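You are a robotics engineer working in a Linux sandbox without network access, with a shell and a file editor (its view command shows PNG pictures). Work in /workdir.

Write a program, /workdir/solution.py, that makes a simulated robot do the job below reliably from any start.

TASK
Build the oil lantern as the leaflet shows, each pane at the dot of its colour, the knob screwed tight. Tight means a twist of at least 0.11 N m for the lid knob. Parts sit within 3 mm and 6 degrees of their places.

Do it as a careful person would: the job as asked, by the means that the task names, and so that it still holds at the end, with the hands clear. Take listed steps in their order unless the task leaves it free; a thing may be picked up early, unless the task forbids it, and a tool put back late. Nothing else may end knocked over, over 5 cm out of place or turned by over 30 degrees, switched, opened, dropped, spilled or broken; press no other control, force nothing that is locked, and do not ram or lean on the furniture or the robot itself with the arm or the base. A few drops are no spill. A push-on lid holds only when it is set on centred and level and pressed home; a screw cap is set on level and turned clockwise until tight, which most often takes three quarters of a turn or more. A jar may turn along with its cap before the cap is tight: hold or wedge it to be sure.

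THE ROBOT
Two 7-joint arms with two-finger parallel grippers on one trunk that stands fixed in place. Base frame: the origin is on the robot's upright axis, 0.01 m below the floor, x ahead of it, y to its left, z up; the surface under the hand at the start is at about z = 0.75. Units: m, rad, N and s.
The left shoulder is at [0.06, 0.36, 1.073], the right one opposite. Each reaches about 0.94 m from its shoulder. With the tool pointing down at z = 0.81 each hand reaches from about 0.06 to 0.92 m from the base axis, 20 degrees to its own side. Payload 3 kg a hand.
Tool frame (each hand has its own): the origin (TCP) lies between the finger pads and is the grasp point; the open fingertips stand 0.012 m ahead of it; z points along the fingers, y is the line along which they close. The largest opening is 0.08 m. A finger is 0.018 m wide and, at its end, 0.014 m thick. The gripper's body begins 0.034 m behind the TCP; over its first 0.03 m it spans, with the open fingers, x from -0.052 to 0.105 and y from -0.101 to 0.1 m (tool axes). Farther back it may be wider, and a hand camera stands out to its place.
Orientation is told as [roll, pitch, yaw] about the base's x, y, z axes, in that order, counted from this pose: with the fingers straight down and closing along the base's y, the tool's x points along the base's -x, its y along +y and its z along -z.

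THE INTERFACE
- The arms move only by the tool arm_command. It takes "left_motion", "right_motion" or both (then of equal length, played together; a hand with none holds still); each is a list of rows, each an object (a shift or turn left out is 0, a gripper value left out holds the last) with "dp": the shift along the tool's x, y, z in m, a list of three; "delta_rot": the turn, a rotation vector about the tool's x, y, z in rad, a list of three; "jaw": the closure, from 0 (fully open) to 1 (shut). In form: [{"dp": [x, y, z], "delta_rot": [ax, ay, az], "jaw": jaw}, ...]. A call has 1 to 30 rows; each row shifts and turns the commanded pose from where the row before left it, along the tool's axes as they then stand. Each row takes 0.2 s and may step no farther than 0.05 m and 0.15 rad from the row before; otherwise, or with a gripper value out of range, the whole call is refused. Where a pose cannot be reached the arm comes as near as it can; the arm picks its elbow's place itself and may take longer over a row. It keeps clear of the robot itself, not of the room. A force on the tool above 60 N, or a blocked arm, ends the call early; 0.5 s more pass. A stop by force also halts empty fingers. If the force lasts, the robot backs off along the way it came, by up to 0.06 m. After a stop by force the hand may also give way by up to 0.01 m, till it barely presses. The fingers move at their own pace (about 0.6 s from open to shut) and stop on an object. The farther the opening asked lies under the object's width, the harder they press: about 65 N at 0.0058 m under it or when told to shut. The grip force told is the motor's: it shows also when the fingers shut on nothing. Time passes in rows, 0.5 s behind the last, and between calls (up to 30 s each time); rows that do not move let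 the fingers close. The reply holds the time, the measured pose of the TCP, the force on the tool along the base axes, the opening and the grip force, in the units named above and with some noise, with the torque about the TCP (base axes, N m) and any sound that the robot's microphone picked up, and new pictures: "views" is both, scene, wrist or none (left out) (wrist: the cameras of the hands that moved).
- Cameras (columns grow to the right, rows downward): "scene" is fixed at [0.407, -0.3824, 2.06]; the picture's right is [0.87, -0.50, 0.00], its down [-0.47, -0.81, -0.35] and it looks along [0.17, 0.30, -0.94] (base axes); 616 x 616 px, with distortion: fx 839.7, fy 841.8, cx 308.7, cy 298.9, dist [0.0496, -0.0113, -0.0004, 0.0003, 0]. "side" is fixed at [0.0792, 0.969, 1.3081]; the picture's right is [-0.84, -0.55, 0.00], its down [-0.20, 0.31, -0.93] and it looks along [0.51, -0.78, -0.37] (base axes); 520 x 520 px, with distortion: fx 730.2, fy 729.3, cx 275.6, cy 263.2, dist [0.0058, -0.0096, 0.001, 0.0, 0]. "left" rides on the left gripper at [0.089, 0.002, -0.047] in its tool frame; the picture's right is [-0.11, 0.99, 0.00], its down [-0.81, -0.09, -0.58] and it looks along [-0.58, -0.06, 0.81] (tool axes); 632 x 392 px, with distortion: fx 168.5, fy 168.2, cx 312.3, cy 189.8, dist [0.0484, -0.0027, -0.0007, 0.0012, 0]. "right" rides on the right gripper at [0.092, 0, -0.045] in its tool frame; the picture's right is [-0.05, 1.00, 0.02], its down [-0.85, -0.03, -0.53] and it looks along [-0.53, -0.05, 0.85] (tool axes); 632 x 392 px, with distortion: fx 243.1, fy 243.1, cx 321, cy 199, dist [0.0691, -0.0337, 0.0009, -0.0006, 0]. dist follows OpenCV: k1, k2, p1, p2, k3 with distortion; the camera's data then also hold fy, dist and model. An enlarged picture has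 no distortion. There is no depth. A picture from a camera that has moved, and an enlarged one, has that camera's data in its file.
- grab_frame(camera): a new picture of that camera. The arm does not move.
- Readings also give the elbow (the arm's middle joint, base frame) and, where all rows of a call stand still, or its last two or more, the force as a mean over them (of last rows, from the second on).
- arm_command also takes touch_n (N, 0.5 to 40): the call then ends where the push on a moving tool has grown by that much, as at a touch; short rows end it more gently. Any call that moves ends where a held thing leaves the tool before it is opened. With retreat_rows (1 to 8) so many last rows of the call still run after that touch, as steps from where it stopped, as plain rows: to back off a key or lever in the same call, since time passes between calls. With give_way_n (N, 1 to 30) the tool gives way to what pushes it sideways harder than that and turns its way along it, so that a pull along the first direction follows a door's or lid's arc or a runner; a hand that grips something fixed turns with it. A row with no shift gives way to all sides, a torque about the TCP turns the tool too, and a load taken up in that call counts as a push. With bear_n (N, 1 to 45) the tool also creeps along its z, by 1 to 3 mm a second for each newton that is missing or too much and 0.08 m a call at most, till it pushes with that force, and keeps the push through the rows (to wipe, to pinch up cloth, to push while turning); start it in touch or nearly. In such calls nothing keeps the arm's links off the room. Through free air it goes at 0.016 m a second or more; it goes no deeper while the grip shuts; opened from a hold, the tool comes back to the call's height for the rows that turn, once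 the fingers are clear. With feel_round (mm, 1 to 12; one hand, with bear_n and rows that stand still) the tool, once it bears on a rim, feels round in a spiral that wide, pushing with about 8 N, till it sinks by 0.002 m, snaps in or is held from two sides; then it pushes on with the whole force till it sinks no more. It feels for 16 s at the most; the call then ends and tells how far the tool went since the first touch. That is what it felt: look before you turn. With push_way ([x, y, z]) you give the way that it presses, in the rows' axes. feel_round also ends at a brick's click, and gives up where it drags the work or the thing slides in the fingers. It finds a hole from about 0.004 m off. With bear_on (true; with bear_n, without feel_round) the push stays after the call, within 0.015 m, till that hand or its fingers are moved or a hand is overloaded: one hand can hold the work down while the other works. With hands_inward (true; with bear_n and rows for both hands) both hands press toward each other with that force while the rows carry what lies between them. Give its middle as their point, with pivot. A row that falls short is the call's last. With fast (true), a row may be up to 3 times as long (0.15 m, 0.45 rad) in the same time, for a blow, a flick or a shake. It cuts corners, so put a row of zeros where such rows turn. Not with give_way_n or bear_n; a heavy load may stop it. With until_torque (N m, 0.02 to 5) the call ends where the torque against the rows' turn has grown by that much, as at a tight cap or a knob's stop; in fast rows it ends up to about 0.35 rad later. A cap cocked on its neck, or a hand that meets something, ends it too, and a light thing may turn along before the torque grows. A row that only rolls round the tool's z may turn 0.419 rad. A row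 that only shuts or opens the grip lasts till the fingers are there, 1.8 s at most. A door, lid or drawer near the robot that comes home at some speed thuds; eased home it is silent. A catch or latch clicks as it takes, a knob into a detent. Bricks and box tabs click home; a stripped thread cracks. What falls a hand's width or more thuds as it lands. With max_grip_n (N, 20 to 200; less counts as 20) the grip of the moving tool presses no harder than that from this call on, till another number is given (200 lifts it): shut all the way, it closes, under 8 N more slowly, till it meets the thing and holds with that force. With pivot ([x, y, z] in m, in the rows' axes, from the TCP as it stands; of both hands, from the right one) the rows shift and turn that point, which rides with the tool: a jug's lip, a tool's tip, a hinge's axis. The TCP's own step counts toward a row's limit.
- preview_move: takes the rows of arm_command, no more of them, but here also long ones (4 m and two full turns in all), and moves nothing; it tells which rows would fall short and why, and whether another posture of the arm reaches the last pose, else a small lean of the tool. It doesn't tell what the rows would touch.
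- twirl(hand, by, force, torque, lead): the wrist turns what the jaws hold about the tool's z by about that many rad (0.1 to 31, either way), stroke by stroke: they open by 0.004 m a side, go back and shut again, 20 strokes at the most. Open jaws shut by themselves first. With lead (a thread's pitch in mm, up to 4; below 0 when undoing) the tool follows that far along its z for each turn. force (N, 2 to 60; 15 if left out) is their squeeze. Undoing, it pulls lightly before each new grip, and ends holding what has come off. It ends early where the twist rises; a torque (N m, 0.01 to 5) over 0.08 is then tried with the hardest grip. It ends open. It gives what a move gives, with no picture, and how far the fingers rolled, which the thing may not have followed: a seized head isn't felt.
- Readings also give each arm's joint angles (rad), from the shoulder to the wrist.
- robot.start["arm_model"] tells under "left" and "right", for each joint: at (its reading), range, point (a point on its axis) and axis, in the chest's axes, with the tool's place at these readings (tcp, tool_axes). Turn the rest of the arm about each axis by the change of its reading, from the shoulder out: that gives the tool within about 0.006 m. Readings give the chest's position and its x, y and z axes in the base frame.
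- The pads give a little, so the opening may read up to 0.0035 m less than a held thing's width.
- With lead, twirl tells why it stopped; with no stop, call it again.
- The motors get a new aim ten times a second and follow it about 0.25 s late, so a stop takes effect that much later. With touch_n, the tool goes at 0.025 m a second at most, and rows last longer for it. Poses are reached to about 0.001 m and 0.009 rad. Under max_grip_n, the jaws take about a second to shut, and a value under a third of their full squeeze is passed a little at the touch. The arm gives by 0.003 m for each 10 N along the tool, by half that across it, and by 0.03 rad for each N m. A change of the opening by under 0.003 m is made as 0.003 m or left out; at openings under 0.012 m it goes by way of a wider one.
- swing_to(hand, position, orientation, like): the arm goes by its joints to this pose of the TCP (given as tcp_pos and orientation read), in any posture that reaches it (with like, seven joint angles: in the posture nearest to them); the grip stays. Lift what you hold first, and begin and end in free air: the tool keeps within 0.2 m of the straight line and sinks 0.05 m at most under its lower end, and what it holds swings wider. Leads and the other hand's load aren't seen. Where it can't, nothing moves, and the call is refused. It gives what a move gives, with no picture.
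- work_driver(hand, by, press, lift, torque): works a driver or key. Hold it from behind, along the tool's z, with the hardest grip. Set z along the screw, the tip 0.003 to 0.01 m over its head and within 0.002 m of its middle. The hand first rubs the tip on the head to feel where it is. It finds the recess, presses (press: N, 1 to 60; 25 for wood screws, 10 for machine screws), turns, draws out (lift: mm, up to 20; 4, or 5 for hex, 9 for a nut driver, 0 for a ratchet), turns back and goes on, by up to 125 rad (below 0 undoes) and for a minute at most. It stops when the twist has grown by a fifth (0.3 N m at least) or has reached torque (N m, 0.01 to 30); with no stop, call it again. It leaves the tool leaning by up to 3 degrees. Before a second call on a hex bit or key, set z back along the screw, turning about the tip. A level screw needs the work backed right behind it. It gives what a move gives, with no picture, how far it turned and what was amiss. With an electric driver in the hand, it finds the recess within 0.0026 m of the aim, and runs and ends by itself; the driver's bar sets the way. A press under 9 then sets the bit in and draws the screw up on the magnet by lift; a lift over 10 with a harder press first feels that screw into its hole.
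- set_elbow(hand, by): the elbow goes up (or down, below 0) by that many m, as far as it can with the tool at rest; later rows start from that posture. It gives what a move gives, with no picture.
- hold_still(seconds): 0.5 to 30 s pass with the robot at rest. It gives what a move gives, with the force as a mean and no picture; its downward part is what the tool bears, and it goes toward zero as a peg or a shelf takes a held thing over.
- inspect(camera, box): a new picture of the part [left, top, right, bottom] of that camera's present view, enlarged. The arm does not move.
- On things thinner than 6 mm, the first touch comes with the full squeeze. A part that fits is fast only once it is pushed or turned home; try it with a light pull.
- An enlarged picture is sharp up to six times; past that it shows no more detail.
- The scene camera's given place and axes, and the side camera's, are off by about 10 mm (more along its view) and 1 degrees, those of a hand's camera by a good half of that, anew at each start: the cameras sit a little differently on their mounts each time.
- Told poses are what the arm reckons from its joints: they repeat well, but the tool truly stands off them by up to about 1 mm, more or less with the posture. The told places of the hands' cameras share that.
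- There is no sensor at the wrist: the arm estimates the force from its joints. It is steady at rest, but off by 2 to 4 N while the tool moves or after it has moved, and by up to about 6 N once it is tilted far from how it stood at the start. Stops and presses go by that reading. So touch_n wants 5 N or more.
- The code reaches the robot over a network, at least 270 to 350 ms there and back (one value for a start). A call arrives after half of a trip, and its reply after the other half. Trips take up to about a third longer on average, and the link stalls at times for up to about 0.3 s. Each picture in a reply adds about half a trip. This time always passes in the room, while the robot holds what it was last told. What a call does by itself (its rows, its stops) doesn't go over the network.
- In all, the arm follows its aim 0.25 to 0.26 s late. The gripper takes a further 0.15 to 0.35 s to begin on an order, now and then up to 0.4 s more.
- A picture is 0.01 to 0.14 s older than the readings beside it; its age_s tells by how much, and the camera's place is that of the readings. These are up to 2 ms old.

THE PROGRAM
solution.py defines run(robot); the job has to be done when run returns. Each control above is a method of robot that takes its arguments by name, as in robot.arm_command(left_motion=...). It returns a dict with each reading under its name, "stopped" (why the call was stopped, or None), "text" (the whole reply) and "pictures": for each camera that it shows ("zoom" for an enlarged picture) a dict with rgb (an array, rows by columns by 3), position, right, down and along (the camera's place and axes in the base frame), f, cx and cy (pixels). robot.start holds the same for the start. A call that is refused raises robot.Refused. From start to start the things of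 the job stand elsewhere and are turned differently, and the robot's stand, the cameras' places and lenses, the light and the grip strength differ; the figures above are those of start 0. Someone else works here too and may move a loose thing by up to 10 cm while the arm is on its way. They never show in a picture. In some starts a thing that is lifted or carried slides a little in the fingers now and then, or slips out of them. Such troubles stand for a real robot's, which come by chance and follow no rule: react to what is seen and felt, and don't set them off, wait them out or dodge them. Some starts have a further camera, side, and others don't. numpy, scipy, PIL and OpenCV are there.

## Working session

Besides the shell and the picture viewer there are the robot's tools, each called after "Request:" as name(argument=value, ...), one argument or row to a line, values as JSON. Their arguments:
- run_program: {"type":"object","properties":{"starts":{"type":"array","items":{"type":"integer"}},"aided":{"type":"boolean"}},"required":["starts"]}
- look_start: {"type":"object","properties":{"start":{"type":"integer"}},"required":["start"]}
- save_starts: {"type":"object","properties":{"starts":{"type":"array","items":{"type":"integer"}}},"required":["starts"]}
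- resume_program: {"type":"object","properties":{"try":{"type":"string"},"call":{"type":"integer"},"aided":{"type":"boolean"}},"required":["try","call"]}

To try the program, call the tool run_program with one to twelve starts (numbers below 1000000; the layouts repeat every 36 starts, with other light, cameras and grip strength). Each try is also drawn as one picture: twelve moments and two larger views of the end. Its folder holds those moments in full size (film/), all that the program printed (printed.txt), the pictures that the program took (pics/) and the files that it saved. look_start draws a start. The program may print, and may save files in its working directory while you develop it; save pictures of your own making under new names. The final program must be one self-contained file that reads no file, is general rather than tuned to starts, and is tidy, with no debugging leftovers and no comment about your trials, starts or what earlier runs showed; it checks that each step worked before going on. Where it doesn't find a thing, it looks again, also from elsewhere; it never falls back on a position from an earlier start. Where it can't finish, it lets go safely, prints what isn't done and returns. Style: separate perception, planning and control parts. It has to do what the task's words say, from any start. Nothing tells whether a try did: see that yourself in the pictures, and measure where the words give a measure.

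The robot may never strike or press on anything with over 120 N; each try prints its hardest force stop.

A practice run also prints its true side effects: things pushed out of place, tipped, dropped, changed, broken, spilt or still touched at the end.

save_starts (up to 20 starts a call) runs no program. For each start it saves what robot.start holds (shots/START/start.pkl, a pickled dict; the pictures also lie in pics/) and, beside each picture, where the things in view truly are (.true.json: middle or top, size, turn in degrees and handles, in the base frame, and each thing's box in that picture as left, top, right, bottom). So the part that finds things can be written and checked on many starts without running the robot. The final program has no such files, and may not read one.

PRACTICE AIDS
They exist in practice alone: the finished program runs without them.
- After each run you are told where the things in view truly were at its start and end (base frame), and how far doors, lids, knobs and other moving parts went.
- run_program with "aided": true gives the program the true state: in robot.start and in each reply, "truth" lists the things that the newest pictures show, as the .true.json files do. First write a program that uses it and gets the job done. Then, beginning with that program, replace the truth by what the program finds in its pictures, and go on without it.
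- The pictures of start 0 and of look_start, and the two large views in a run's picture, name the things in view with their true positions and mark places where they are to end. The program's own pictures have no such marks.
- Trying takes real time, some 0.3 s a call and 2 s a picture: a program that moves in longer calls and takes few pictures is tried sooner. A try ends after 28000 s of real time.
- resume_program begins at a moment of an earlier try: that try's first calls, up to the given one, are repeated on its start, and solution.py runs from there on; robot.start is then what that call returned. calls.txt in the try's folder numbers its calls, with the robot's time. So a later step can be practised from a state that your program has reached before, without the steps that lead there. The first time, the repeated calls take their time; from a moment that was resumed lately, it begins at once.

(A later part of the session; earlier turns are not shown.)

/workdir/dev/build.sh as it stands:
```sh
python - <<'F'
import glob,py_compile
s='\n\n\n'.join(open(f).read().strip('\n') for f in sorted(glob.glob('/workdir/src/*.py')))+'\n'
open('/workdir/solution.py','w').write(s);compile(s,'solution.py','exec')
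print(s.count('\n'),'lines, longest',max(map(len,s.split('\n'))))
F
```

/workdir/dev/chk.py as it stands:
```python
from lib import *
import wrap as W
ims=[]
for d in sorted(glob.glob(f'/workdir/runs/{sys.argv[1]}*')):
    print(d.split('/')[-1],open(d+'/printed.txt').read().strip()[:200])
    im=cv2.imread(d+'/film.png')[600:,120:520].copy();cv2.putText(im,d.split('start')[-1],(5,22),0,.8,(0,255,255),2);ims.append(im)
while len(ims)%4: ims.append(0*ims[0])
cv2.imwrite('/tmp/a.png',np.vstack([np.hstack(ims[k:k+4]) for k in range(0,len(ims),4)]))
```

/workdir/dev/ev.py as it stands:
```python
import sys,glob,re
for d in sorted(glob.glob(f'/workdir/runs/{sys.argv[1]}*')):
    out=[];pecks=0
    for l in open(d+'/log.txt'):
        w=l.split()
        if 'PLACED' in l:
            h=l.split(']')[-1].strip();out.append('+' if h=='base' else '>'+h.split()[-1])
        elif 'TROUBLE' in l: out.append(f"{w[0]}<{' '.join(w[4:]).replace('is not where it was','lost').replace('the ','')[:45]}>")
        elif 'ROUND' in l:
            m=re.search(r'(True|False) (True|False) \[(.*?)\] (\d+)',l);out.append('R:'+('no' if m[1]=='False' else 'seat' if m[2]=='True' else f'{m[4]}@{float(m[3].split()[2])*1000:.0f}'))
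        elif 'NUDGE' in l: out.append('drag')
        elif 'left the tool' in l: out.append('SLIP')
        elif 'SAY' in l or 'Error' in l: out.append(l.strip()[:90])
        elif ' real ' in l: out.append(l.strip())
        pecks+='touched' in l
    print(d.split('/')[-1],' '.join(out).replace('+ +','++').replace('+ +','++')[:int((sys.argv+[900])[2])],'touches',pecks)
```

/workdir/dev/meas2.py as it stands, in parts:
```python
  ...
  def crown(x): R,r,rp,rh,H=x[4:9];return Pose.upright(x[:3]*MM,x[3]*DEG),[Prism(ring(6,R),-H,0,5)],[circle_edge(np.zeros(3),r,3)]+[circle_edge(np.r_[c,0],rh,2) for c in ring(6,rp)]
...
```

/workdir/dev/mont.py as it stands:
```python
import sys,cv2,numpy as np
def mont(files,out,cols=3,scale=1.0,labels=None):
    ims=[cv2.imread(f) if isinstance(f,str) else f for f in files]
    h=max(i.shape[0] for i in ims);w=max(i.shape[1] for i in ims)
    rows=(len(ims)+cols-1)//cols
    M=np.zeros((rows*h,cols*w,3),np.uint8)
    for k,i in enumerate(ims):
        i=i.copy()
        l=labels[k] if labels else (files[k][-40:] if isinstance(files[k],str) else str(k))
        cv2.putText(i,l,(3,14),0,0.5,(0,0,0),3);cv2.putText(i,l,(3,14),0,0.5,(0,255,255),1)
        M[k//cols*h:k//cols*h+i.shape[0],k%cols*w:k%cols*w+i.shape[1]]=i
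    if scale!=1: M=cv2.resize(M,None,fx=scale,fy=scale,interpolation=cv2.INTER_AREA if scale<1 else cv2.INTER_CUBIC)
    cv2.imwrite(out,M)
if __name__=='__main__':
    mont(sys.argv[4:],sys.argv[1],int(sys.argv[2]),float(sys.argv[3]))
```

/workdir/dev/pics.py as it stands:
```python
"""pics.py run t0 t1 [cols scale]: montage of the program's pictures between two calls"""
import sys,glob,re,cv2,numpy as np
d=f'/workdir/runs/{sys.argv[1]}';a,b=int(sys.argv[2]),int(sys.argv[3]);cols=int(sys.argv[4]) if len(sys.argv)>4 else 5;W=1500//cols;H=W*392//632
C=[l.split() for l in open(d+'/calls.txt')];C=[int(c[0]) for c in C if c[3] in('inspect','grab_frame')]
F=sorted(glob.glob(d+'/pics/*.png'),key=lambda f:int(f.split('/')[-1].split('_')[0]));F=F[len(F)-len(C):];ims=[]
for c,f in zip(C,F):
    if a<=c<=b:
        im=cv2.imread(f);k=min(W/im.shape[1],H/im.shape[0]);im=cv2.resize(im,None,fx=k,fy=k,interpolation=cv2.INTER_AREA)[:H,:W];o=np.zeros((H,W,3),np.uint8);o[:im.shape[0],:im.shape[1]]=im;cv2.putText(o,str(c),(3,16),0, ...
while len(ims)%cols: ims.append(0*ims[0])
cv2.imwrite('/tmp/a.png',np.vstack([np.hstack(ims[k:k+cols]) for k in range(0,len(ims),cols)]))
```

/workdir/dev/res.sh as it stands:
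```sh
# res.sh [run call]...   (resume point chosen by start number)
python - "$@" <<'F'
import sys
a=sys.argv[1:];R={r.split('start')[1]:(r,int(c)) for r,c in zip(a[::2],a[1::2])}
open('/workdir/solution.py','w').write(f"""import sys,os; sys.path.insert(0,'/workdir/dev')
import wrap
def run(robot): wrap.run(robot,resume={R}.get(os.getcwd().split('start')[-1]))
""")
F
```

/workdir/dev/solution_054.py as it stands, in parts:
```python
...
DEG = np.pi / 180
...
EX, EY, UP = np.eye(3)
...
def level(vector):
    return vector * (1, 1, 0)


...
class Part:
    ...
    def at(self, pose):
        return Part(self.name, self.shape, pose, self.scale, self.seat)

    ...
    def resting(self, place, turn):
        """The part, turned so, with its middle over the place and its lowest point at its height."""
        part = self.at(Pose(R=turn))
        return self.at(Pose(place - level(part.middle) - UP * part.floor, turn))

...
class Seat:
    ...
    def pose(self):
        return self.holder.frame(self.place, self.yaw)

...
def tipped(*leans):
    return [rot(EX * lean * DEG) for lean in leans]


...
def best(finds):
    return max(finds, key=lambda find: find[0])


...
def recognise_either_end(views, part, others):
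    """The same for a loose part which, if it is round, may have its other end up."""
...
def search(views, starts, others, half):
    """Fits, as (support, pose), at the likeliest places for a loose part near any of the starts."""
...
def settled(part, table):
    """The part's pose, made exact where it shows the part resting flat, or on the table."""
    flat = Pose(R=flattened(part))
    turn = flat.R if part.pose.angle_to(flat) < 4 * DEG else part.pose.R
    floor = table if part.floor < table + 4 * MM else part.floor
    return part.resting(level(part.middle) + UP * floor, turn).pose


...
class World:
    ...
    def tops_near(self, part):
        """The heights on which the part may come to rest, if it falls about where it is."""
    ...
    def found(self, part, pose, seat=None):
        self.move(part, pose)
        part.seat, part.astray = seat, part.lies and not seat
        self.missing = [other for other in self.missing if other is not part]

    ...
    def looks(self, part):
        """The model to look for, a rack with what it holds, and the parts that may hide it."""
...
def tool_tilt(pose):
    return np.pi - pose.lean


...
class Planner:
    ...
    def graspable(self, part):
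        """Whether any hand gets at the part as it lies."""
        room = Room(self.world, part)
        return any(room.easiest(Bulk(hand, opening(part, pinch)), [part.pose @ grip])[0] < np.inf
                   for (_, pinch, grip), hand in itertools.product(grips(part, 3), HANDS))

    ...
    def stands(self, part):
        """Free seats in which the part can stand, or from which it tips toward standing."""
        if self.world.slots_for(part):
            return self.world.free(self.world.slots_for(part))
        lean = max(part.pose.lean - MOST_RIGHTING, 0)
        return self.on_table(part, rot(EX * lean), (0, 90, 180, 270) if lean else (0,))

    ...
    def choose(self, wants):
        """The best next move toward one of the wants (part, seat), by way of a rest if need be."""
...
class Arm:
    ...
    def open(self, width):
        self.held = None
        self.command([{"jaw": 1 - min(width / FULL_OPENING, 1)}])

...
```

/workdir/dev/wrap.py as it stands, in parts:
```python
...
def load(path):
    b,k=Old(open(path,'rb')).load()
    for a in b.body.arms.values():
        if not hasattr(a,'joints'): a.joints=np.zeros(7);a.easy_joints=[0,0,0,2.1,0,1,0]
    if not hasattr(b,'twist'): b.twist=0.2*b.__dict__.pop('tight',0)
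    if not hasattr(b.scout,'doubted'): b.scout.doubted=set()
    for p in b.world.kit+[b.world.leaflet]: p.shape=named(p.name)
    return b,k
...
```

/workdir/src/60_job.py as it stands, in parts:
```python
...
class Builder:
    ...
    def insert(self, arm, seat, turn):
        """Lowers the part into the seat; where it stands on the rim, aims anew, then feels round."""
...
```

View /tmp/a.png

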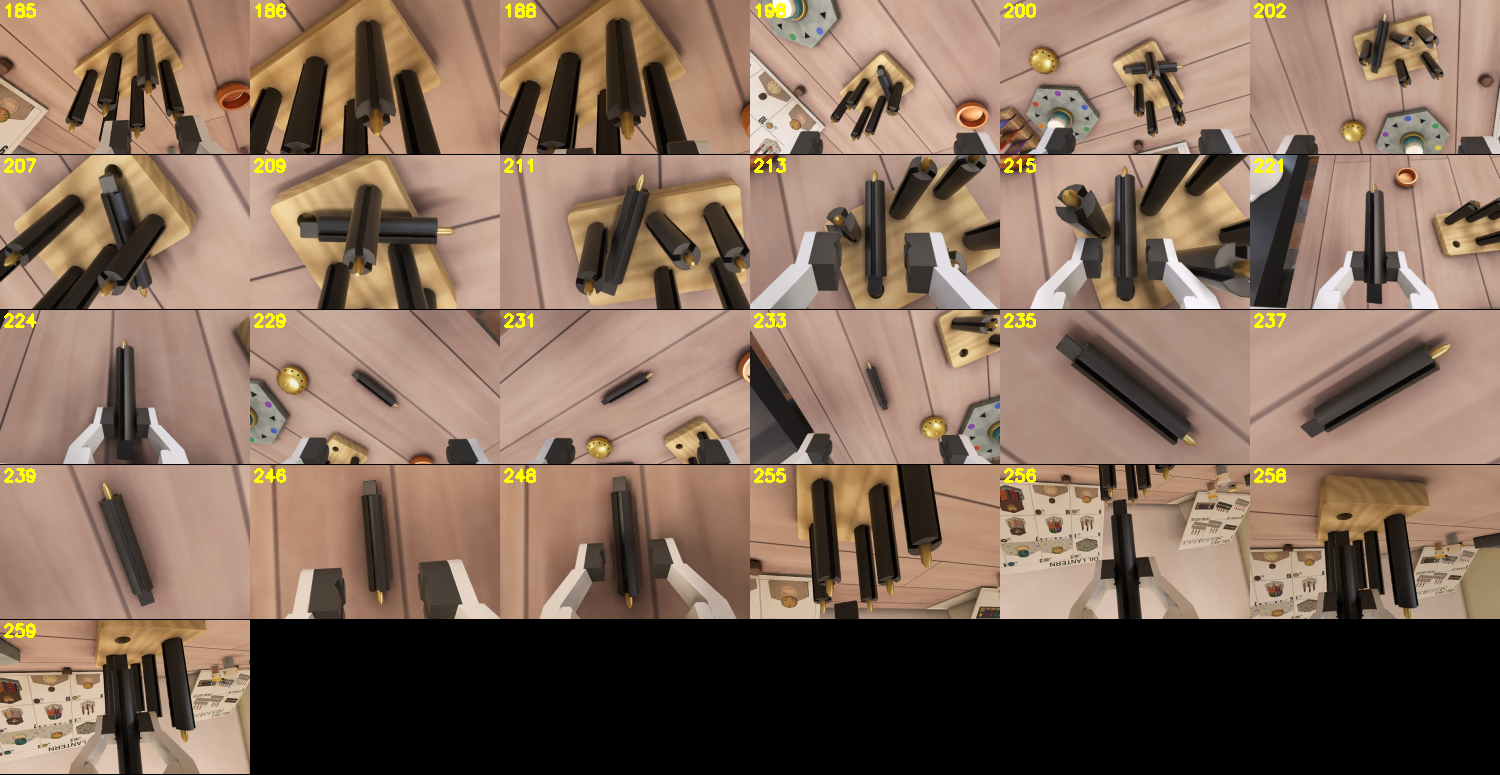

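```bash
cd /workdir; cat > dev/peek.py <<'F'
def run(robot): print('\n'.join(l for l in robot.start['text'].split('\n') if not l.startswith(('chest','left_joint','right_joint','left_elbow','right_elbow'))))
F
cat > solution.py <<'F'
import sys; sys.path.insert(0,'/workdir/dev')
from peek import run
F
```

```text
(no output)
```

Request:
resume_program(
  try="054_start32",
  call=226,
)

```text
start 32: the simulator could not run this start; take another
```

```bash
cd /workdir; cp dev/solution_054.py solution.py; cat runs/055*/printed.txt
```

```text
cat: 'runs/055*/printed.txt': No such file or directory
```

```bash
cd /workdir; ls runs | tail -2; bash dev/build.sh; cp solution.py dev/solution_056.py; bash dev/res.sh
```

```text
054_start34
054_start35
2283 lines, longest 108
```

Request:
run_program(
  starts=[26,20,68,62,63,66,67,70,71,64],
  aided=true,
)

```text
start 26: the program ran to its end; ended at 1839 s after 970 calls; force stops 0; side effects: none; picture: runs/056_start26/film.png
truly, at the start (base frame, m): grooved post middle [0.625, 0.141, 0.808], turned -82.0 degrees; grooved post middle [0.62, 0.092, 0.808], turned -130.0 degrees; grooved post middle [0.672, 0.137, 0.808], turned -138.0 degrees; grooved post middle [0.667, 0.088, 0.808], turned -45.0 degrees; grooved post middle [0.718, 0.132, 0.808], turned 24.0 degrees; grooved post middle [0.713, 0.084, 0.808], turned -5.0 degrees; red pane middle [0.568, -0.22, 0.793], turned 89.0 degrees; orange pane middle [0.636, -0.221, 0.793], turned 89.0 degrees; yellow pane middle [0.534, -0.22, 0.793], turned 89.0 degrees; green pane middle [0.669, -0.222, 0.793], turned 89.0 degrees; blue pane middle [0.703, -0.222, 0.793], turned 89.0 degrees; purple pane middle [0.602, -0.221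, 0.793], turned 89.0 degrees; drip dish middle [0.721, -0.436, 0.756], turned -170.0 degrees; candle cup middle [0.781, 0.137, 0.76], turned -69.0 degrees; votive candle middle [0.693, 0.349, 0.765], turned -177.0 degrees; lantern crown middle [0.518, -0.372, 0.754], turned -65.0 degrees
truly, at the end (base frame, m): grooved post middle [0.713, -0.043, 0.805], turned 30.0 degrees; grooved post middle [0.713, -0.101, 0.805], turned -31.0 degrees; grooved post middle [0.613, -0.1, 0.805], turned 90.0 degrees; grooved post middle [0.662, -0.13, 0.805], turned -92.0 degrees; grooved post middle [0.613, -0.042, 0.805], turned 30.0 degrees; grooved post middle [0.663, -0.013, 0.805], turned -30.0 degrees; red pane middle [0.613, -0.071, 0.804], turned 91.0 degrees; orange pane middle [0.638, -0.115, 0.804], turned 148.0 degrees; yellow pane middle [0.688, -0.115, 0.804], turned 29.0 degrees; green pane middle [0.714, -0.072, 0.804], turned 89.0 degrees; blue pane middle [0.688, -0.028, 0.804], turned 150.0 degrees; purple pane middle [0.638, -0.027, 0.804], turned 29.0 degrees; drip dish middle [0.662, -0.072, 0.767], turned -111.0 degrees; candle cup middle [0.662, -0.071, 0.775], turned 5.0 degrees; votive candle middle [0.662, -0.071, 0.784], turned 92.0 degrees; lantern crown middle [0.591, -0.073, 0.81], turned 70.0 degrees

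start 20: the program ran to its end; ended at 1640 s after 856 calls; force stops 0; side effects: none; picture: runs/056_start20/film.png
truly, at the start (base frame, m): grooved post middle [0.631, 0.215, 0.811], turned 75.0 degrees; grooved post middle [0.651, 0.168, 0.811], turned -87.0 degrees; grooved post middle [0.675, 0.234, 0.811], turned 36.0 degrees; grooved post middle [0.695, 0.187, 0.811], turned 48.0 degrees; grooved post middle [0.72, 0.253, 0.811], turned -151.0 degrees; grooved post middle [0.74, 0.207, 0.811], turned -55.0 degrees; red pane middle [0.767, -0.194, 0.795], turned -87.0 degrees; orange pane middle [0.871, -0.188, 0.795], turned -87.0 degrees; yellow pane middle [0.802, -0.192, 0.795], turned 93.0 degrees; green pane middle [0.732, -0.196, 0.795], turned 93.0 degrees; blue pane middle [0.697, -0.198, 0.795], turned -87.0 degrees; purple pane middle [0.836, -0.19, 0.795], turned -87.0 degrees; drip dish middle [0.556, -0.209, 0.757], turned -78.0 degrees; candle cup middle [0.714, 0.378, 0.761], turned 140.0 degrees; votive candle middle [0.518, 0.292, 0.766], turned 60.0 degrees; lantern crown middle [0.495, -0.095, 0.755], turned 105.0 degrees
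truly, at the end (base frame, m): grooved post middle [0.798, 0.058, 0.807], turned 59.0 degrees; grooved post middle [0.798, -0.046, 0.807], turned -60.0 degrees; grooved post middle [0.738, -0.046, 0.807], turned 120.0 degrees; grooved post middle [0.738, 0.058, 0.807], turned 0.0 degrees; grooved post middle [0.828, 0.006, 0.807], turned 0.0 degrees; grooved post middle [0.708, 0.006, 0.807], turned 60.0 degrees; red pane middle [0.723, 0.032, 0.806], turned -120.0 degrees; orange pane middle [0.723, -0.019, 0.806], turned -60.0 degrees; yellow pane middle [0.767, -0.046, 0.806], turned 0.0 degrees; green pane middle [0.813, -0.021, 0.806], turned 60.0 degrees; blue pane middle [0.814, 0.032, 0.806], turned -60.0 degrees; purple pane middle [0.768, 0.058, 0.806], turned 180.0 degrees; drip dish middle [0.768, 0.005, 0.769], turned -139.0 degrees; candle cup middle [0.768, 0.006, 0.776], turned 35.0 degrees; votive candle middle [0.769, 0.006, 0.786], turned 30.0 degrees; lantern crown middle [0.768, 0.006, 0.854], turned 180.0 degrees

start 68: the program ran to its end; ended at 1594 s after 838 calls; force stops 0; side effects: none; picture: runs/056_start68/film.png
truly, at the start (base frame, m): grooved post middle [0.579, 0.196, 0.8], turned -79.0 degrees; grooved post middle [0.585, 0.146, 0.8], turned 5.0 degrees; grooved post middle [0.627, 0.201, 0.8], turned -58.0 degrees; grooved post middle [0.633, 0.152, 0.8], turned 177.0 degrees; grooved post middle [0.674, 0.207, 0.8], turned 176.0 degrees; grooved post middle [0.68, 0.158, 0.8], turned -104.0 degrees; red pane middle [0.63, -0.187, 0.784], turned 89.0 degrees; orange pane middle [0.768, -0.191, 0.784], turned 89.0 degrees; yellow pane middle [0.733, -0.19, 0.784], turned 89.0 degrees; green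 pane middle [0.699, -0.189, 0.784], turned 89.0 degrees; blue pane middle [0.596, -0.186, 0.784], turned 89.0 degrees; purple pane middle [0.664, -0.188, 0.784], turned 89.0 degrees; drip dish middle [0.618, 0.28, 0.747], turned -94.0 degrees; candle cup middle [0.767, -0.017, 0.75], turned -169.0 degrees; votive candle middle [0.738, -0.274, 0.756], turned 53.0 degrees; lantern crown middle [0.563, -0.303, 0.744], turned -107.0 degrees
truly, at the end (base frame, m): grooved post middle [0.702, -0.04, 0.796], turned -117.0 degrees; grooved post middle [0.675, -0.093, 0.796], turned 62.0 degrees; grooved post middle [0.67, 0.01, 0.796], turned -57.0 degrees; grooved post middle [0.616, -0.096, 0.796], turned 123.0 degrees; grooved post middle [0.61, 0.007, 0.796], turned -117.0 degrees; grooved post middle [0.583, -0.046, 0.796], turned -57.0 degrees; red pane middle [0.599, -0.071, 0.795], turned 123.0 degrees; orange pane middle [0.645, -0.094, 0.795], turned 3.0 degrees; yellow pane middle [0.688, -0.066, 0.795], turned 63.0 degrees; green pane middle [0.686, -0.016, 0.795], turned 123.0 degrees; blue pane middle [0.641, 0.009, 0.795], turned 3.0 degrees; purple pane middle [0.597, -0.019, 0.795], turned 63.0 degrees; drip dish middle [0.642, -0.043, 0.758], turned -18.0 degrees; candle cup middle [0.641, -0.044, 0.766], turned -149.0 degrees; votive candle middle [0.64, -0.043, 0.775], turned -34.0 degrees; lantern crown middle [0.643, -0.043, 0.843], turned -117.0 degrees

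start 62: the program ran to its end; ended at 1460 s after 796 calls; force stops 0; side effects: none; picture: runs/056_start62/film.png
truly, at the start (base frame, m): grooved post middle [0.625, 0.141, 0.808], turned -82.0 degrees; grooved post middle [0.62, 0.092, 0.808], turned -130.0 degrees; grooved post middle [0.672, 0.137, 0.808], turned -138.0 degrees; grooved post middle [0.667, 0.088, 0.808], turned -45.0 degrees; grooved post middle [0.718, 0.132, 0.808], turned 24.0 degrees; grooved post middle [0.713, 0.084, 0.808], turned -5.0 degrees; red pane middle [0.568, -0.22, 0.793], turned 89.0 degrees; orange pane middle [0.636, -0.221, 0.793], turned 89.0 degrees; yellow pane middle [0.534, -0.22, 0.793], turned 89.0 degrees; green pane middle [0.669, -0.222, 0.793], turned 89.0 degrees; blue pane middle [0.703, -0.222, 0.793], turned 89.0 degrees; purple pane middle [0.602, -0.221, 0.793], turned 89.0 degrees; drip dish middle [0.721, -0.436, 0.756], turned -170.0 degrees; candle cup middle [0.781, 0.137, 0.76], turned -69.0 degrees; votive candle middle [0.693, 0.349, 0.765], turned -177.0 degrees; lantern crown middle [0.518, -0.372, 0.754], turned -65.0 degrees
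truly, at the end (base frame, m): grooved post middle [0.715, -0.101, 0.805], turned -151.0 degrees; grooved post middle [0.717, -0.043, 0.805], turned -91.0 degrees; grooved post middle [0.615, -0.098, 0.805], turned -151.0 degrees; grooved post middle [0.667, -0.012, 0.805], turned -31.0 degrees; grooved post middle [0.616, -0.04, 0.805], turned 29.0 degrees; grooved post middle [0.664, -0.128, 0.805], turned -91.0 degrees; red pane middle [0.615, -0.068, 0.804], turned 88.0 degrees; orange pane middle [0.639, -0.113, 0.804], turned 147.0 degrees; yellow pane middle [0.69, -0.114, 0.804], turned 28.0 degrees; green pane middle [0.716, -0.072, 0.804], turned 88.0 degrees; blue pane middle [0.692, -0.027, 0.804], turned 148.0 degrees; purple pane middle [0.642, -0.026, 0.804], turned 28.0 degrees; drip dish middle [0.665, -0.071, 0.767], turned 38.0 degrees; candle cup middle [0.665, -0.07, 0.775], turned 4.0 degrees; votive candle middle [0.664, -0.07, 0.784], turned 92.0 degrees; lantern crown middle [0.666, -0.07, 0.85], turned -32.0 degrees

start 63: the program ran to its end; ended at 1452 s after 809 calls; force stops 0; side effects: none; picture: runs/056_start63/film.png
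truly, at the start (base frame, m): grooved post middle [0.758, -0.106, 0.802], turned -63.0 degrees; grooved post middle [0.747, -0.056, 0.802], turned -136.0 degrees; grooved post middle [0.71, -0.117, 0.802], turned 25.0 degrees; grooved post middle [0.699, -0.067, 0.802], turned -33.0 degrees; grooved post middle [0.663, -0.128, 0.802], turned -8.0 degrees; grooved post middle [0.651, -0.078, 0.802], turned 26.0 degrees; red pane middle [0.656, 0.296, 0.785], turned 121.0 degrees; orange pane middle [0.566, 0.241, 0.785], turned -59.0 degrees; yellow pane middle [0.687, 0.314, 0.785], turned -59.0 degrees; green pane middle [0.717, 0.333, 0.785], turned -59.0 degrees; blue pane middle [0.626, 0.278, 0.785], turned 121.0 degrees; purple pane middle [0.596, 0.26, 0.785], turned -59.0 degrees; drip dish middle [0.589, -0.016, 0.747], turned 94.0 degrees; candle cup middle [0.551, 0.463, 0.751], turned -48.0 degrees; votive candle middle [0.928, -0.215, 0.756], turned 40.0 degrees; lantern crown middle [0.698, -0.23, 0.744], turned 9.0 degrees
truly, at the end (base frame, m): grooved post middle [0.685, 0.132, 0.798], turned 176.0 degrees; grooved post middle [0.719, 0.182, 0.798], turned -124.0 degrees; grooved post middle [0.711, 0.077, 0.798], turned 115.0 degrees; grooved post middle [0.771, 0.072, 0.798], turned -64.0 degrees; grooved post middle [0.78, 0.177, 0.798], turned 56.0 degrees; grooved post middle [0.806, 0.122, 0.798], turned -4.0 degrees; red pane middle [0.702, 0.157, 0.797], turned 56.0 degrees; orange pane middle [0.698, 0.104, 0.797], turned -65.0 degrees; yellow pane middle [0.741, 0.075, 0.797], turned -5.0 degrees; green pane middle [0.789, 0.097, 0.797], turned -124.0 degrees; blue pane middle [0.793, 0.15, 0.797], turned 115.0 degrees; purple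 pane middle [0.75, 0.18, 0.797], turned -5.0 degrees; drip dish middle [0.744, 0.128, 0.759], turned 91.0 degrees; candle cup middle [0.744, 0.127, 0.766], turned -82.0 degrees; votive candle middle [0.744, 0.128, 0.776], turned 65.0 degrees; lantern crown middle [0.745, 0.126, 0.845], turned 175.0 degrees

start 66: the program ran to its end; ended at 1398 s after 790 calls; force stops 0; side effects: none; picture: runs/056_start66/film.png
truly, at the start (base frame, m): grooved post middle [0.665, 0.093, 0.8], turned -112.0 degrees; grooved post middle [0.674, 0.04, 0.8], turned 6.0 degrees; grooved post middle [0.716, 0.1, 0.8], turned 145.0 degrees; grooved post middle [0.724, 0.048, 0.8], turned -42.0 degrees; grooved post middle [0.767, 0.108, 0.8], turned 90.0 degrees; grooved post middle [0.775, 0.056, 0.8], turned -148.0 degrees; red pane middle [0.799, -0.323, 0.782], turned -63.0 degrees; orange pane middle [0.766, -0.34, 0.782], turned 117.0 degrees; yellow pane middle [0.897, -0.272, 0.782], turned 117.0 degrees; green pane middle [0.93, -0.255, 0.782], turned -63.0 degrees; blue pane middle [0.864, -0.289, 0.782], turned -63.0 degrees; purple pane middle [0.831, -0.306, 0.782], turned -63.0 degrees; drip dish middle [0.672, -0.236, 0.742], turned -9.0 degrees; candle cup middle [0.659, -0.324, 0.746], turned -54.0 degrees; votive candle middle [0.811, 0.301, 0.752], turned 24.0 degrees; lantern crown middle [0.816, -0.471, 0.739], turned -174.0 degrees
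truly, at the end (base frame, m): grooved post middle [0.798, -0.085, 0.795], turned -86.0 degrees; grooved post middle [0.802, -0.148, 0.795], turned -26.0 degrees; grooved post middle [0.741, -0.056, 0.795], turned 94.0 degrees; grooved post middle [0.748, -0.183, 0.795], turned -87.0 degrees; grooved post middle [0.692, -0.155, 0.795], turned 94.0 degrees; grooved post middle [0.688, -0.091, 0.795], turned -86.0 degrees; red pane middle [0.72, -0.17, 0.794], turned 153.0 degrees; orange pane middle [0.775, -0.165, 0.794], turned 33.0 degrees; yellow pane middle [0.8, -0.117, 0.794], turned 93.0 degrees; green pane middle [0.77, -0.071, 0.794], turned -27.0 degrees; blue pane middle [0.715, -0.074, 0.794], turned -146.0 degrees; purple pane middle [0.689, -0.123, 0.794], turned -86.0 degrees; drip dish middle [0.744, -0.121, 0.754], turned -35.0 degrees; candle cup middle [0.744, -0.12, 0.763], turned -5.0 degrees; votive candle middle [0.743, -0.12, 0.772], turned -33.0 degrees; lantern crown middle [0.744, -0.12, 0.845], turned -146.0 degrees

start 67: the program ran to its end; ended at 1500 s after 813 calls; force stops 0; side effects: none; picture: runs/056_start67/film.png
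truly, at the start (base frame, m): grooved post middle [0.59, 0.215, 0.79], turned 82.0 degrees; grooved post middle [0.579, 0.168, 0.79], turned -158.0 degrees; grooved post middle [0.635, 0.204, 0.79], turned -16.0 degrees; grooved post middle [0.624, 0.157, 0.79], turned 128.0 degrees; grooved post middle [0.68, 0.194, 0.79], turned -98.0 degrees; grooved post middle [0.669, 0.147, 0.79], turned -52.0 degrees; red pane middle [0.852, -0.123, 0.775], turned -87.0 degrees; orange pane middle [0.752, -0.128, 0.775], turned -87.0 degrees; yellow pane middle [0.786, -0.127, 0.775], turned 93.0 degrees; green pane middle [0.686, -0.131, 0.775], turned -87.0 degrees; blue pane middle [0.719, -0.13, 0.775], turned 93.0 degrees; purple pane middle [0.819, -0.125, 0.775], turned -87.0 degrees; drip dish middle [0.67, 0.281, 0.738], turned -143.0 degrees; candle cup middle [0.829, 0.045, 0.742], turned -132.0 degrees; votive candle middle [0.503, 0.096, 0.747], turned 167.0 degrees; lantern crown middle [0.496, -0.249, 0.736], turned -163.0 degrees
truly, at the end (base frame, m): grooved post middle [0.729, -0.011, 0.787], turned 92.0 degrees; grooved post middle [0.728, 0.047, 0.787], turned -88.0 degrees; grooved post middle [0.68, -0.04, 0.787], turned -89.0 degrees; grooved post middle [0.629, 0.045, 0.787], turned 150.0 degrees; grooved post middle [0.678, 0.074, 0.787], turned -29.0 degrees; grooved post middle [0.629, -0.012, 0.787], turned -29.0 degrees; red pane middle [0.655, -0.026, 0.786], turned -29.0 degrees; orange pane middle [0.704, -0.026, 0.786], turned -149.0 degrees; yellow pane middle [0.729, 0.018, 0.786], turned 91.0 degrees; green pane middle [0.703, 0.06, 0.786], turned -29.0 degrees; blue pane middle [0.653, 0.06, 0.786], turned 31.0 degrees; purple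 pane middle [0.629, 0.016, 0.786], turned -89.0 degrees; drip dish middle [0.679, 0.018, 0.75], turned -127.0 degrees; candle cup middle [0.678, 0.018, 0.757], turned 154.0 degrees; votive candle middle [0.679, 0.018, 0.766], turned -117.0 degrees; lantern crown middle [0.678, 0.017, 0.832], turned 151.0 degrees

start 70: the program ran to its end; ended at 1304 s after 747 calls; force stops 0; side effects: none; picture: runs/056_start70/film.png
truly, at the start (base frame, m): grooved post middle [0.631, -0.158, 0.791], turned 90.0 degrees; grooved post middle [0.631, -0.206, 0.791], turned -25.0 degrees; grooved post middle [0.678, -0.157, 0.791], turned 149.0 degrees; grooved post middle [0.679, -0.206, 0.791], turned -155.0 degrees; grooved post middle [0.725, -0.156, 0.791], turned -100.0 degrees; grooved post middle [0.725, -0.205, 0.791], turned -43.0 degrees; red pane middle [0.539, 0.155, 0.775], turned -102.0 degrees; orange pane middle [0.638, 0.133, 0.775], turned 77.0 degrees; yellow pane middle [0.605, 0.141, 0.775], turned -102.0 degrees; green pane middle [0.572, 0.148, 0.775], turned -102.0 degrees; blue pane middle [0.671, 0.126, 0.775], turned 78.0 degrees; purple pane middle [0.704, 0.119, 0.775], turned 78.0 degrees; drip dish middle [0.43, -0.127, 0.739], turned -37.0 degrees; candle cup middle [0.426, 0.07, 0.742], turned 5.0 degrees; votive candle middle [0.599, 0.22, 0.748], turned -90.0 degrees; lantern crown middle [0.504, -0.352, 0.736], turned -87.0 degrees
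truly, at the end (base frame, m): grooved post middle [0.714, -0.047, 0.788], turned -26.0 degrees; grooved post middle [0.71, 0.01, 0.788], turned 34.0 degrees; grooved post middle [0.665, -0.08, 0.788], turned 153.0 degrees; grooved post middle [0.657, 0.037, 0.788], turned -26.0 degrees; grooved post middle [0.609, 0.004, 0.788], turned 154.0 degrees; grooved post middle [0.613, -0.054, 0.788], turned -146.0 degrees; red pane middle [0.61, -0.025, 0.787], turned -86.0 degrees; orange pane middle [0.639, -0.067, 0.787], turned 154.0 degrees; yellow pane middle [0.69, -0.064, 0.787], turned -146.0 degrees; green pane middle [0.712, -0.019, 0.787], turned -86.0 degrees; blue pane middle [0.684, 0.024, 0.787], turned 154.0 degrees; purple pane middle [0.633, 0.02, 0.787], turned 34.0 degrees; drip dish middle [0.661, -0.023, 0.75], turned -32.0 degrees; candle cup middle [0.662, -0.022, 0.758], turned -21.0 degrees; votive candle middle [0.661, -0.022, 0.766], turned -71.0 degrees; lantern crown middle [0.662, -0.022, 0.833], turned -26.0 degrees

start 71: the program ran to its end; ended at 1515 s after 812 calls; force stops 0; side effects: none; picture: runs/056_start71/film.png
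truly, at the start (base frame, m): grooved post middle [0.557, 0.281, 0.794], turned -162.0 degrees; grooved post middle [0.573, 0.234, 0.794], turned -27.0 degrees; grooved post middle [0.602, 0.297, 0.794], turned 138.0 degrees; grooved post middle [0.618, 0.25, 0.794], turned -115.0 degrees; grooved post middle [0.646, 0.313, 0.794], turned -122.0 degrees; grooved post middle [0.663, 0.266, 0.794], turned 41.0 degrees; red pane middle [0.685, -0.021, 0.778], turned 97.0 degrees; orange pane middle [0.719, -0.017, 0.778], turned -83.0 degrees; yellow pane middle [0.582, -0.034, 0.778], turned -83.0 degrees; green pane middle [0.651, -0.026, 0.778], turned 97.0 degrees; blue pane middle [0.548, -0.038, 0.778], turned -83.0 degrees; purple pane middle [0.617, -0.03, 0.778], turned -83.0 degrees; drip dish middle [0.377, 0.172, 0.741], turned 149.0 degrees; candle cup middle [0.651, 0.537, 0.745], turned -120.0 degrees; votive candle middle [0.478, 0.157, 0.75], turned 64.0 degrees; lantern crown middle [0.527, -0.171, 0.739], turned 9.0 degrees
truly, at the end (base frame, m): grooved post middle [0.641, 0.075, 0.791], turned 19.0 degrees; grooved post middle [0.665, 0.192, 0.791], turned -41.0 degrees; grooved post middle [0.609, 0.173, 0.791], turned 139.0 degrees; grooved post middle [0.597, 0.115, 0.791], turned -41.0 degrees; grooved post middle [0.71, 0.152, 0.791], turned -101.0 degrees; grooved post middle [0.698, 0.094, 0.791], turned -41.0 degrees; red pane middle [0.603, 0.143, 0.79], turned 78.0 degrees; orange pane middle [0.619, 0.095, 0.79], turned -41.0 degrees; yellow pane middle [0.669, 0.084, 0.79], turned -162.0 degrees; green pane middle [0.704, 0.123, 0.79], turned 79.0 degrees; blue pane middle [0.687, 0.171, 0.79], turned -42.0 degrees; purple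 pane middle [0.638, 0.182, 0.79], turned 19.0 degrees; drip dish middle [0.654, 0.133, 0.752], turned 153.0 degrees; candle cup middle [0.654, 0.133, 0.76], turned 139.0 degrees; votive candle middle [0.654, 0.133, 0.769], turned 127.0 degrees; lantern crown middle [0.653, 0.134, 0.837], turned 18.0 degrees

start 64: the program ran to its end; ended at 1301 s after 717 calls; force stops 0; side effects: none; picture: runs/056_start64/film.png
truly, at the start (base frame, m): grooved post middle [0.566, 0.432, 0.814], turned -155.0 degrees; grooved post middle [0.546, 0.384, 0.814], turned -113.0 degrees; grooved post middle [0.612, 0.414, 0.814], turned 143.0 degrees; grooved post middle [0.593, 0.365, 0.814], turned 46.0 degrees; grooved post middle [0.659, 0.395, 0.814], turned -131.0 degrees; grooved post middle [0.639, 0.346, 0.814], turned 38.0 degrees; red pane middle [0.634, 0.001, 0.797], turned -87.0 degrees; orange pane middle [0.67, 0.003, 0.797], turned 93.0 degrees; yellow pane middle [0.742, 0.008, 0.797], turned 93.0 degrees; green pane middle [0.778, 0.01, 0.797], turned 93.0 degrees; blue pane middle [0.597, -0.001, 0.797], turned 93.0 degrees; purple pane middle [0.706, 0.005, 0.797], turned -87.0 degrees; drip dish middle [0.688, 0.499, 0.758], turned 67.0 degrees; candle cup middle [0.434, 0.534, 0.762], turned -147.0 degrees; votive candle middle [0.876, -0.104, 0.767], turned 146.0 degrees; lantern crown middle [0.476, -0.158, 0.755], turned -12.0 degrees
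truly, at the end (base frame, m): grooved post middle [0.759, 0.201, 0.81], turned 144.0 degrees; grooved post middle [0.753, 0.139, 0.81], turned -156.0 degrees; grooved post middle [0.709, 0.237, 0.81], turned 84.0 degrees; grooved post middle [0.696, 0.113, 0.81], turned -96.0 degrees; grooved post middle [0.652, 0.212, 0.81], turned -96.0 degrees; grooved post middle [0.646, 0.15, 0.81], turned 84.0 degrees; red pane middle [0.671, 0.132, 0.809], turned -36.0 degrees; orange pane middle [0.724, 0.127, 0.809], turned -156.0 degrees; yellow pane middle [0.756, 0.17, 0.809], turned 84.0 degrees; green pane middle [0.734, 0.219, 0.809], turned 144.0 degrees; blue pane middle [0.68, 0.225, 0.809], turned -156.0 degrees; purple pane middle [0.649, 0.18, 0.809], turned -96.0 degrees; drip dish middle [0.702, 0.176, 0.77], turned 91.0 degrees; candle cup middle [0.702, 0.177, 0.778], turned 147.0 degrees; votive candle middle [0.702, 0.176, 0.788], turned 156.0 degrees; lantern crown middle [0.702, 0.175, 0.859], turned 24.0 degrees
```

```bash
cd /workdir; cp dev/solution_054.py solution.py; n=$(ls runs | tail -1 | cut -c1-3); cd dev; python ev.py $n; python chk.py $n
```

```text
056_start20 >table + 160<cup lost> R:0@750 >dish >cup +++++++++++ >rack ++ >crown >bowl >lid 856  1640 real 2255 cpu 140 touches 15
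056_start26 >table + >dish >cup SLIP 222<post lost> R:82@764 SLIP 243<post lost> R:90@768 >table >rack ++++++++++++ SLIP 669<crown lost> R:no 675<crown lost> 725<crown is not to be seen> 772<crown is not to be seen> 823<crown is not to be seen> 872<crown is not to be seen> 919<crown is not to be seen> 967<crown is not to be seen> 967  1830 SAY give up the crown is not to be seen 970  1839 real 2167 cpu 570 touches 19
056_start62 >table + >dish >cup +++++++++ SLIP 476<red pane lost> R:seat ++++ >crown >bowl >lid 796  1460 real 2119 cpu 120 touches 15
056_start63 + >dish >cup +++++++++++++ >crown >bowl >lid 809  1452 real 2345 cpu 112 touches 11
056_start64 + >dish >cup +++++++++++++ >crown >bowl >lid 717  1301 real 1976 cpu 110 touches 6
056_start66 + >dish >cup ++++++++++ >rack + >rack ++ >crown >bowl >lid 790  1398 real 1951 cpu 121 touches 14
056_start67 + >dish >cup +++++++++++ >rack ++ 576<bowl lost> R:0@732 >crown >bowl >lid 813  1500 real 2292 cpu 123 touches 20
056_start68 SLIP 105<dish lost> R:0@739 SLIP 126<dish lost> R:0@739 + >dish >cup +++++++++++++ >crown >bowl >lid 838  1594 real 2479 cpu 160 touches 14
056_start70 + >dish >cup +++++++++++++ >crown >bowl >lid 747  1304 real 1975 cpu 110 touches 11
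056_start71 >table + >dish >cup +++++++++++++ >crown >bowl >lid 812  1514 real 2272 cpu 119 touches 7
056_start20 The lantern is built; the knob took a twist of 0.18 N m.
056_start26 Stopped: the crown is not to be seen. Not done: setting in the crown, setting in the bowl, setting in the lid, setting in the knob, tightening the knob.
056_start62 The lantern is built; the knob took a twist of 0.22 N m.
056_start63 The lantern is built; the knob took a twist of 0.20 N m.
056_start64 The lantern is built; the knob took a twist of 0.18 N m.
056_start66 The lantern is built; the knob took a twist of 0.21 N m.
056_start67 The lantern is built; the knob took a twist of 0.19 N m.
056_start68 The lantern is built; the knob took a twist of 0.18 N m.
056_start70 The lantern is built; the knob took a twist of 0.19 N m.
056_start71 The lantern is built; the knob took a twist of 0.26 N m.
```

```bash
cd /workdir; for d in runs/056*; do case $d in *start26) ;; *) rm -rf $d/ov $d/snap;; esac; done; awk '$1>=655 && $1<=676' runs/056_start26/log.txt | cut -c1-250; cd dev; python pics.py 056_start26 660 676 3
```

```text
656  1377    settle [-0.2  0.2 -0.2] [0.1 0.1 0.1]
659  1380   #261 see base 0.84 d[-0.  -0.   0.1] r[-0.   0.  -0.1]  0.2s
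660  1380   #262 see yellow pane 0.97 d[-0.2 -0.3 -0.1] r[ 0.   0.  -0.1] true[-1.  -0.1  0.6] 0.0s
660  1380 PLACED yellow pane [-0.2 -0.3 -0.1] base
660  1380 ---
660  1380 PLAN crown right cost 0.7 w37.6 tilt 0 roll -1.9 at [ 0.517 -0.371  0.749] -> base 0.1s
662  1386   #263 see crown 0.93 d[ 0.8 -0.2  0.2] r[0.  0.  0.1] true[-0.   0.5  0.3] 0.1s
663  1392    reached [ 0.1 -0.1  1.1] [ 0.1 -0.2 -0.1]
664  1392   #264 see crown 0.94 d[-0.1 -0.1 -0.2] r[ 0.  0. -0.] true[-0.1  0.4  0.1] 0.1s
665  1394    settle [0.1 0.1 1.3] [ 0.1 -0.2 -0. ]
666  1396    reached [0.5 0.6 0.8] [ 0.1 -0.2 -0. ]
667  1398    shut crown 37.8
669  1404    ! right [0.6443, -0.1588, 0.9048] [0.0, 0.1, 1.2] 0.0133 stopped in row 20 (right hand): the held thing left the tool; the commanded pose is now the measured one
669  1404 TROUBLE put the crown is not where it was
669  1404 ---
675  1417   #265 side crown 0.29 d[-0.  -1.1 -0.2] r[-0.9  0.9 -0.6] true[  92.3 -117.8   32.5] 91.6s
675  1417   #266 side crown 0.29 d[-0.  -1.1 -0.2] r[-0.9  0.9 -0.6] true[  92.3 -117.8   32.5] 91.6s
675  1417   #267 side crown 0.29 d[-0.  -1.1 -0.2] r[-0.9  0.9 -0.6] true[  92.3 -117.8   32.5] 91.6s
675  1417 ROUND crown False False [ 0.613 -0.13   0.89 ] 0 [0.09, 0.12, 0.11, 0.12, 0.08, 0.13, 0.14, 0.12, 0.12, 0.11, 0.1, 0.12, 0.1, 0.12, 0.09, 0.11, 0.11, 0.12, 0.11, 0.11, 0.08, 0.29, 0.09, 0.27, 0.09] 92s
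675  1417 TROUBLE recover the crown is not where it was
675  1417 ---
```

View /tmp/a.png

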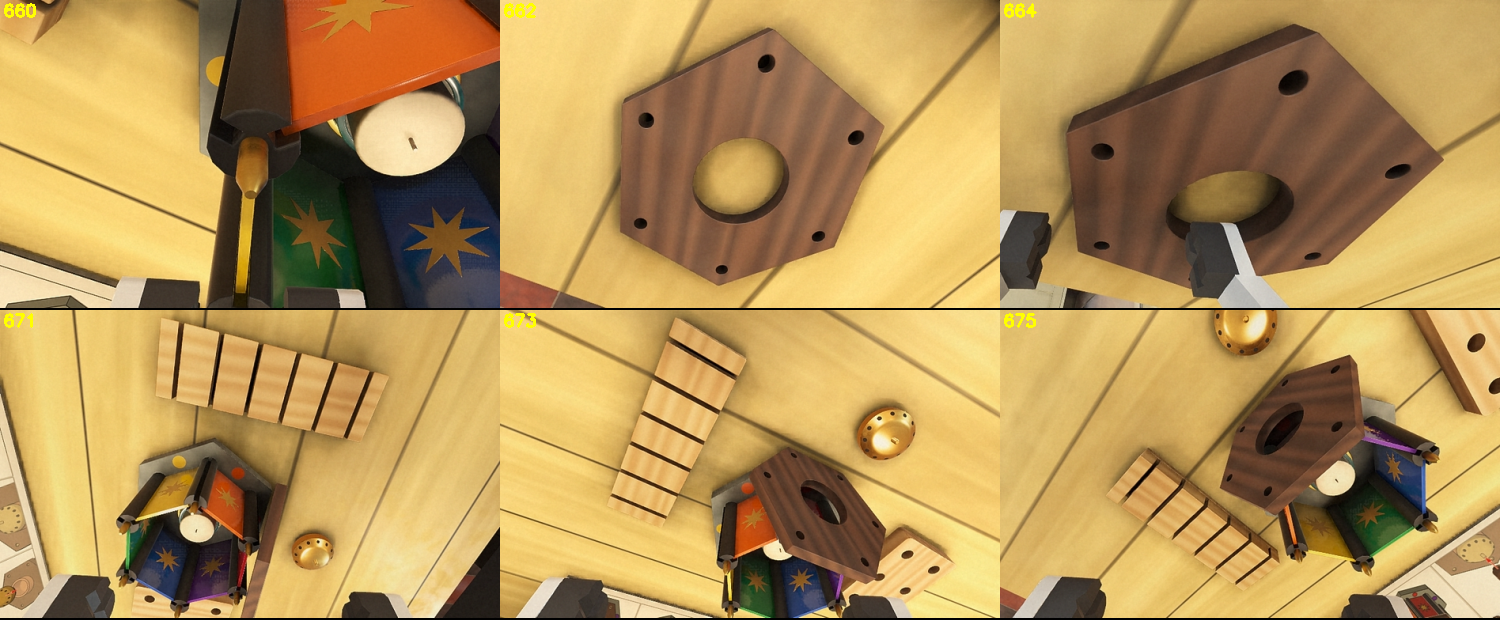

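```bash
cd /workdir/dev; cmp ../solution.py solution_054.py; cat > cr.py <<'F'
from lib import *
import wrap as W
d='/workdir/runs/056_start26'
b,_=W.load(d+'/snap/669.pkl');w=b.world
V=[pickle.load(open(f'{d}/ov/{k}.pkl','rb'))[1] for k in(265,266,267)]
part=w.crown;part.astray=True;part.seat=None;model,others=w.looks(part);print(w.tops_near(part),part.middle)
t=time.time()
starts=[model.resting(level(part.middle)+UP*w.table,t) for t in tipped(50,60,70,80)]
F=search(V,starts,others,0.12);print([(round(s,2),p.p,round(p.lean/DEG)) for s,p in F],time.time()-t)
s,p=best(F);s,p=recognise_either_end(V,model.at(p),others);p=settled(part.at(p),w.table);w.found(part,p);print(s,part.middle,p.lean/DEG,p.R)
pickle.dump(p,open('/tmp/crown.pkl','wb'))
print('graspable',b.planner.graspable(part))
try:
    pl=b.planner.choose([(part,s) for s in b.planner.stands(part)]);print(pl.cost,pl.hand,pl.pinch,tool_tilt(part.pose@pl.grip)/DEG,pl.seat.pose.lean/DEG)
except Trouble as e: print(e)
F
python cr.py
```

```text
[np.float64(0.749053003599223), np.float64(0.7659981961448598), np.float64(0.7863548368080728), np.float64(0.775555220334567), np.float64(0.7992899448121423)] [ 0.613 -0.13   0.895]
[(np.float64(0.23), array([ 0.641, -0.202,  0.803]), 59), (np.float64(0.23), array([ 0.642, -0.223,  0.803]), 60), (np.float64(0.24), array([ 0.642, -0.24 ,  0.804]), 60), (np.float64(0.8), array([ 0.596, -0.073,  0.809]), 77), (np.float64(0.54), array([ 0.594, -0.073,  0.81 ]), 75), (np.float64(0.23), array([ 0.639, -0.174,  0.805]), 59), (np.float64(0.22), array([ 0.64 , -0.152,  0.802]), 60), (np.float64(0.13), array([ 0.561, -0.203,  0.81 ]), 79), (np.float64(0.15), array([ 0.605, -0.22 ,  0.803]), 61), (np.float64(0.15), array([ 0.56 , -0.225,  0.81 ]), 80), (np.float64(0.16), array([ 0.563, -0.244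,  0.81 ]), 79), (np.float64(0.14), array([ 0.67 , -0.216,  0.796]), 51)] 26.778546571731567
0.8013979384756423 [ 0.591 -0.073  0.81 ] 77.06078443612151 [[ 0.013  0.224 -0.975]
 [-1.     0.004 -0.013]
 [ 0.001  0.975  0.224]]
graspable False
no hand can bring the next part to its place
```

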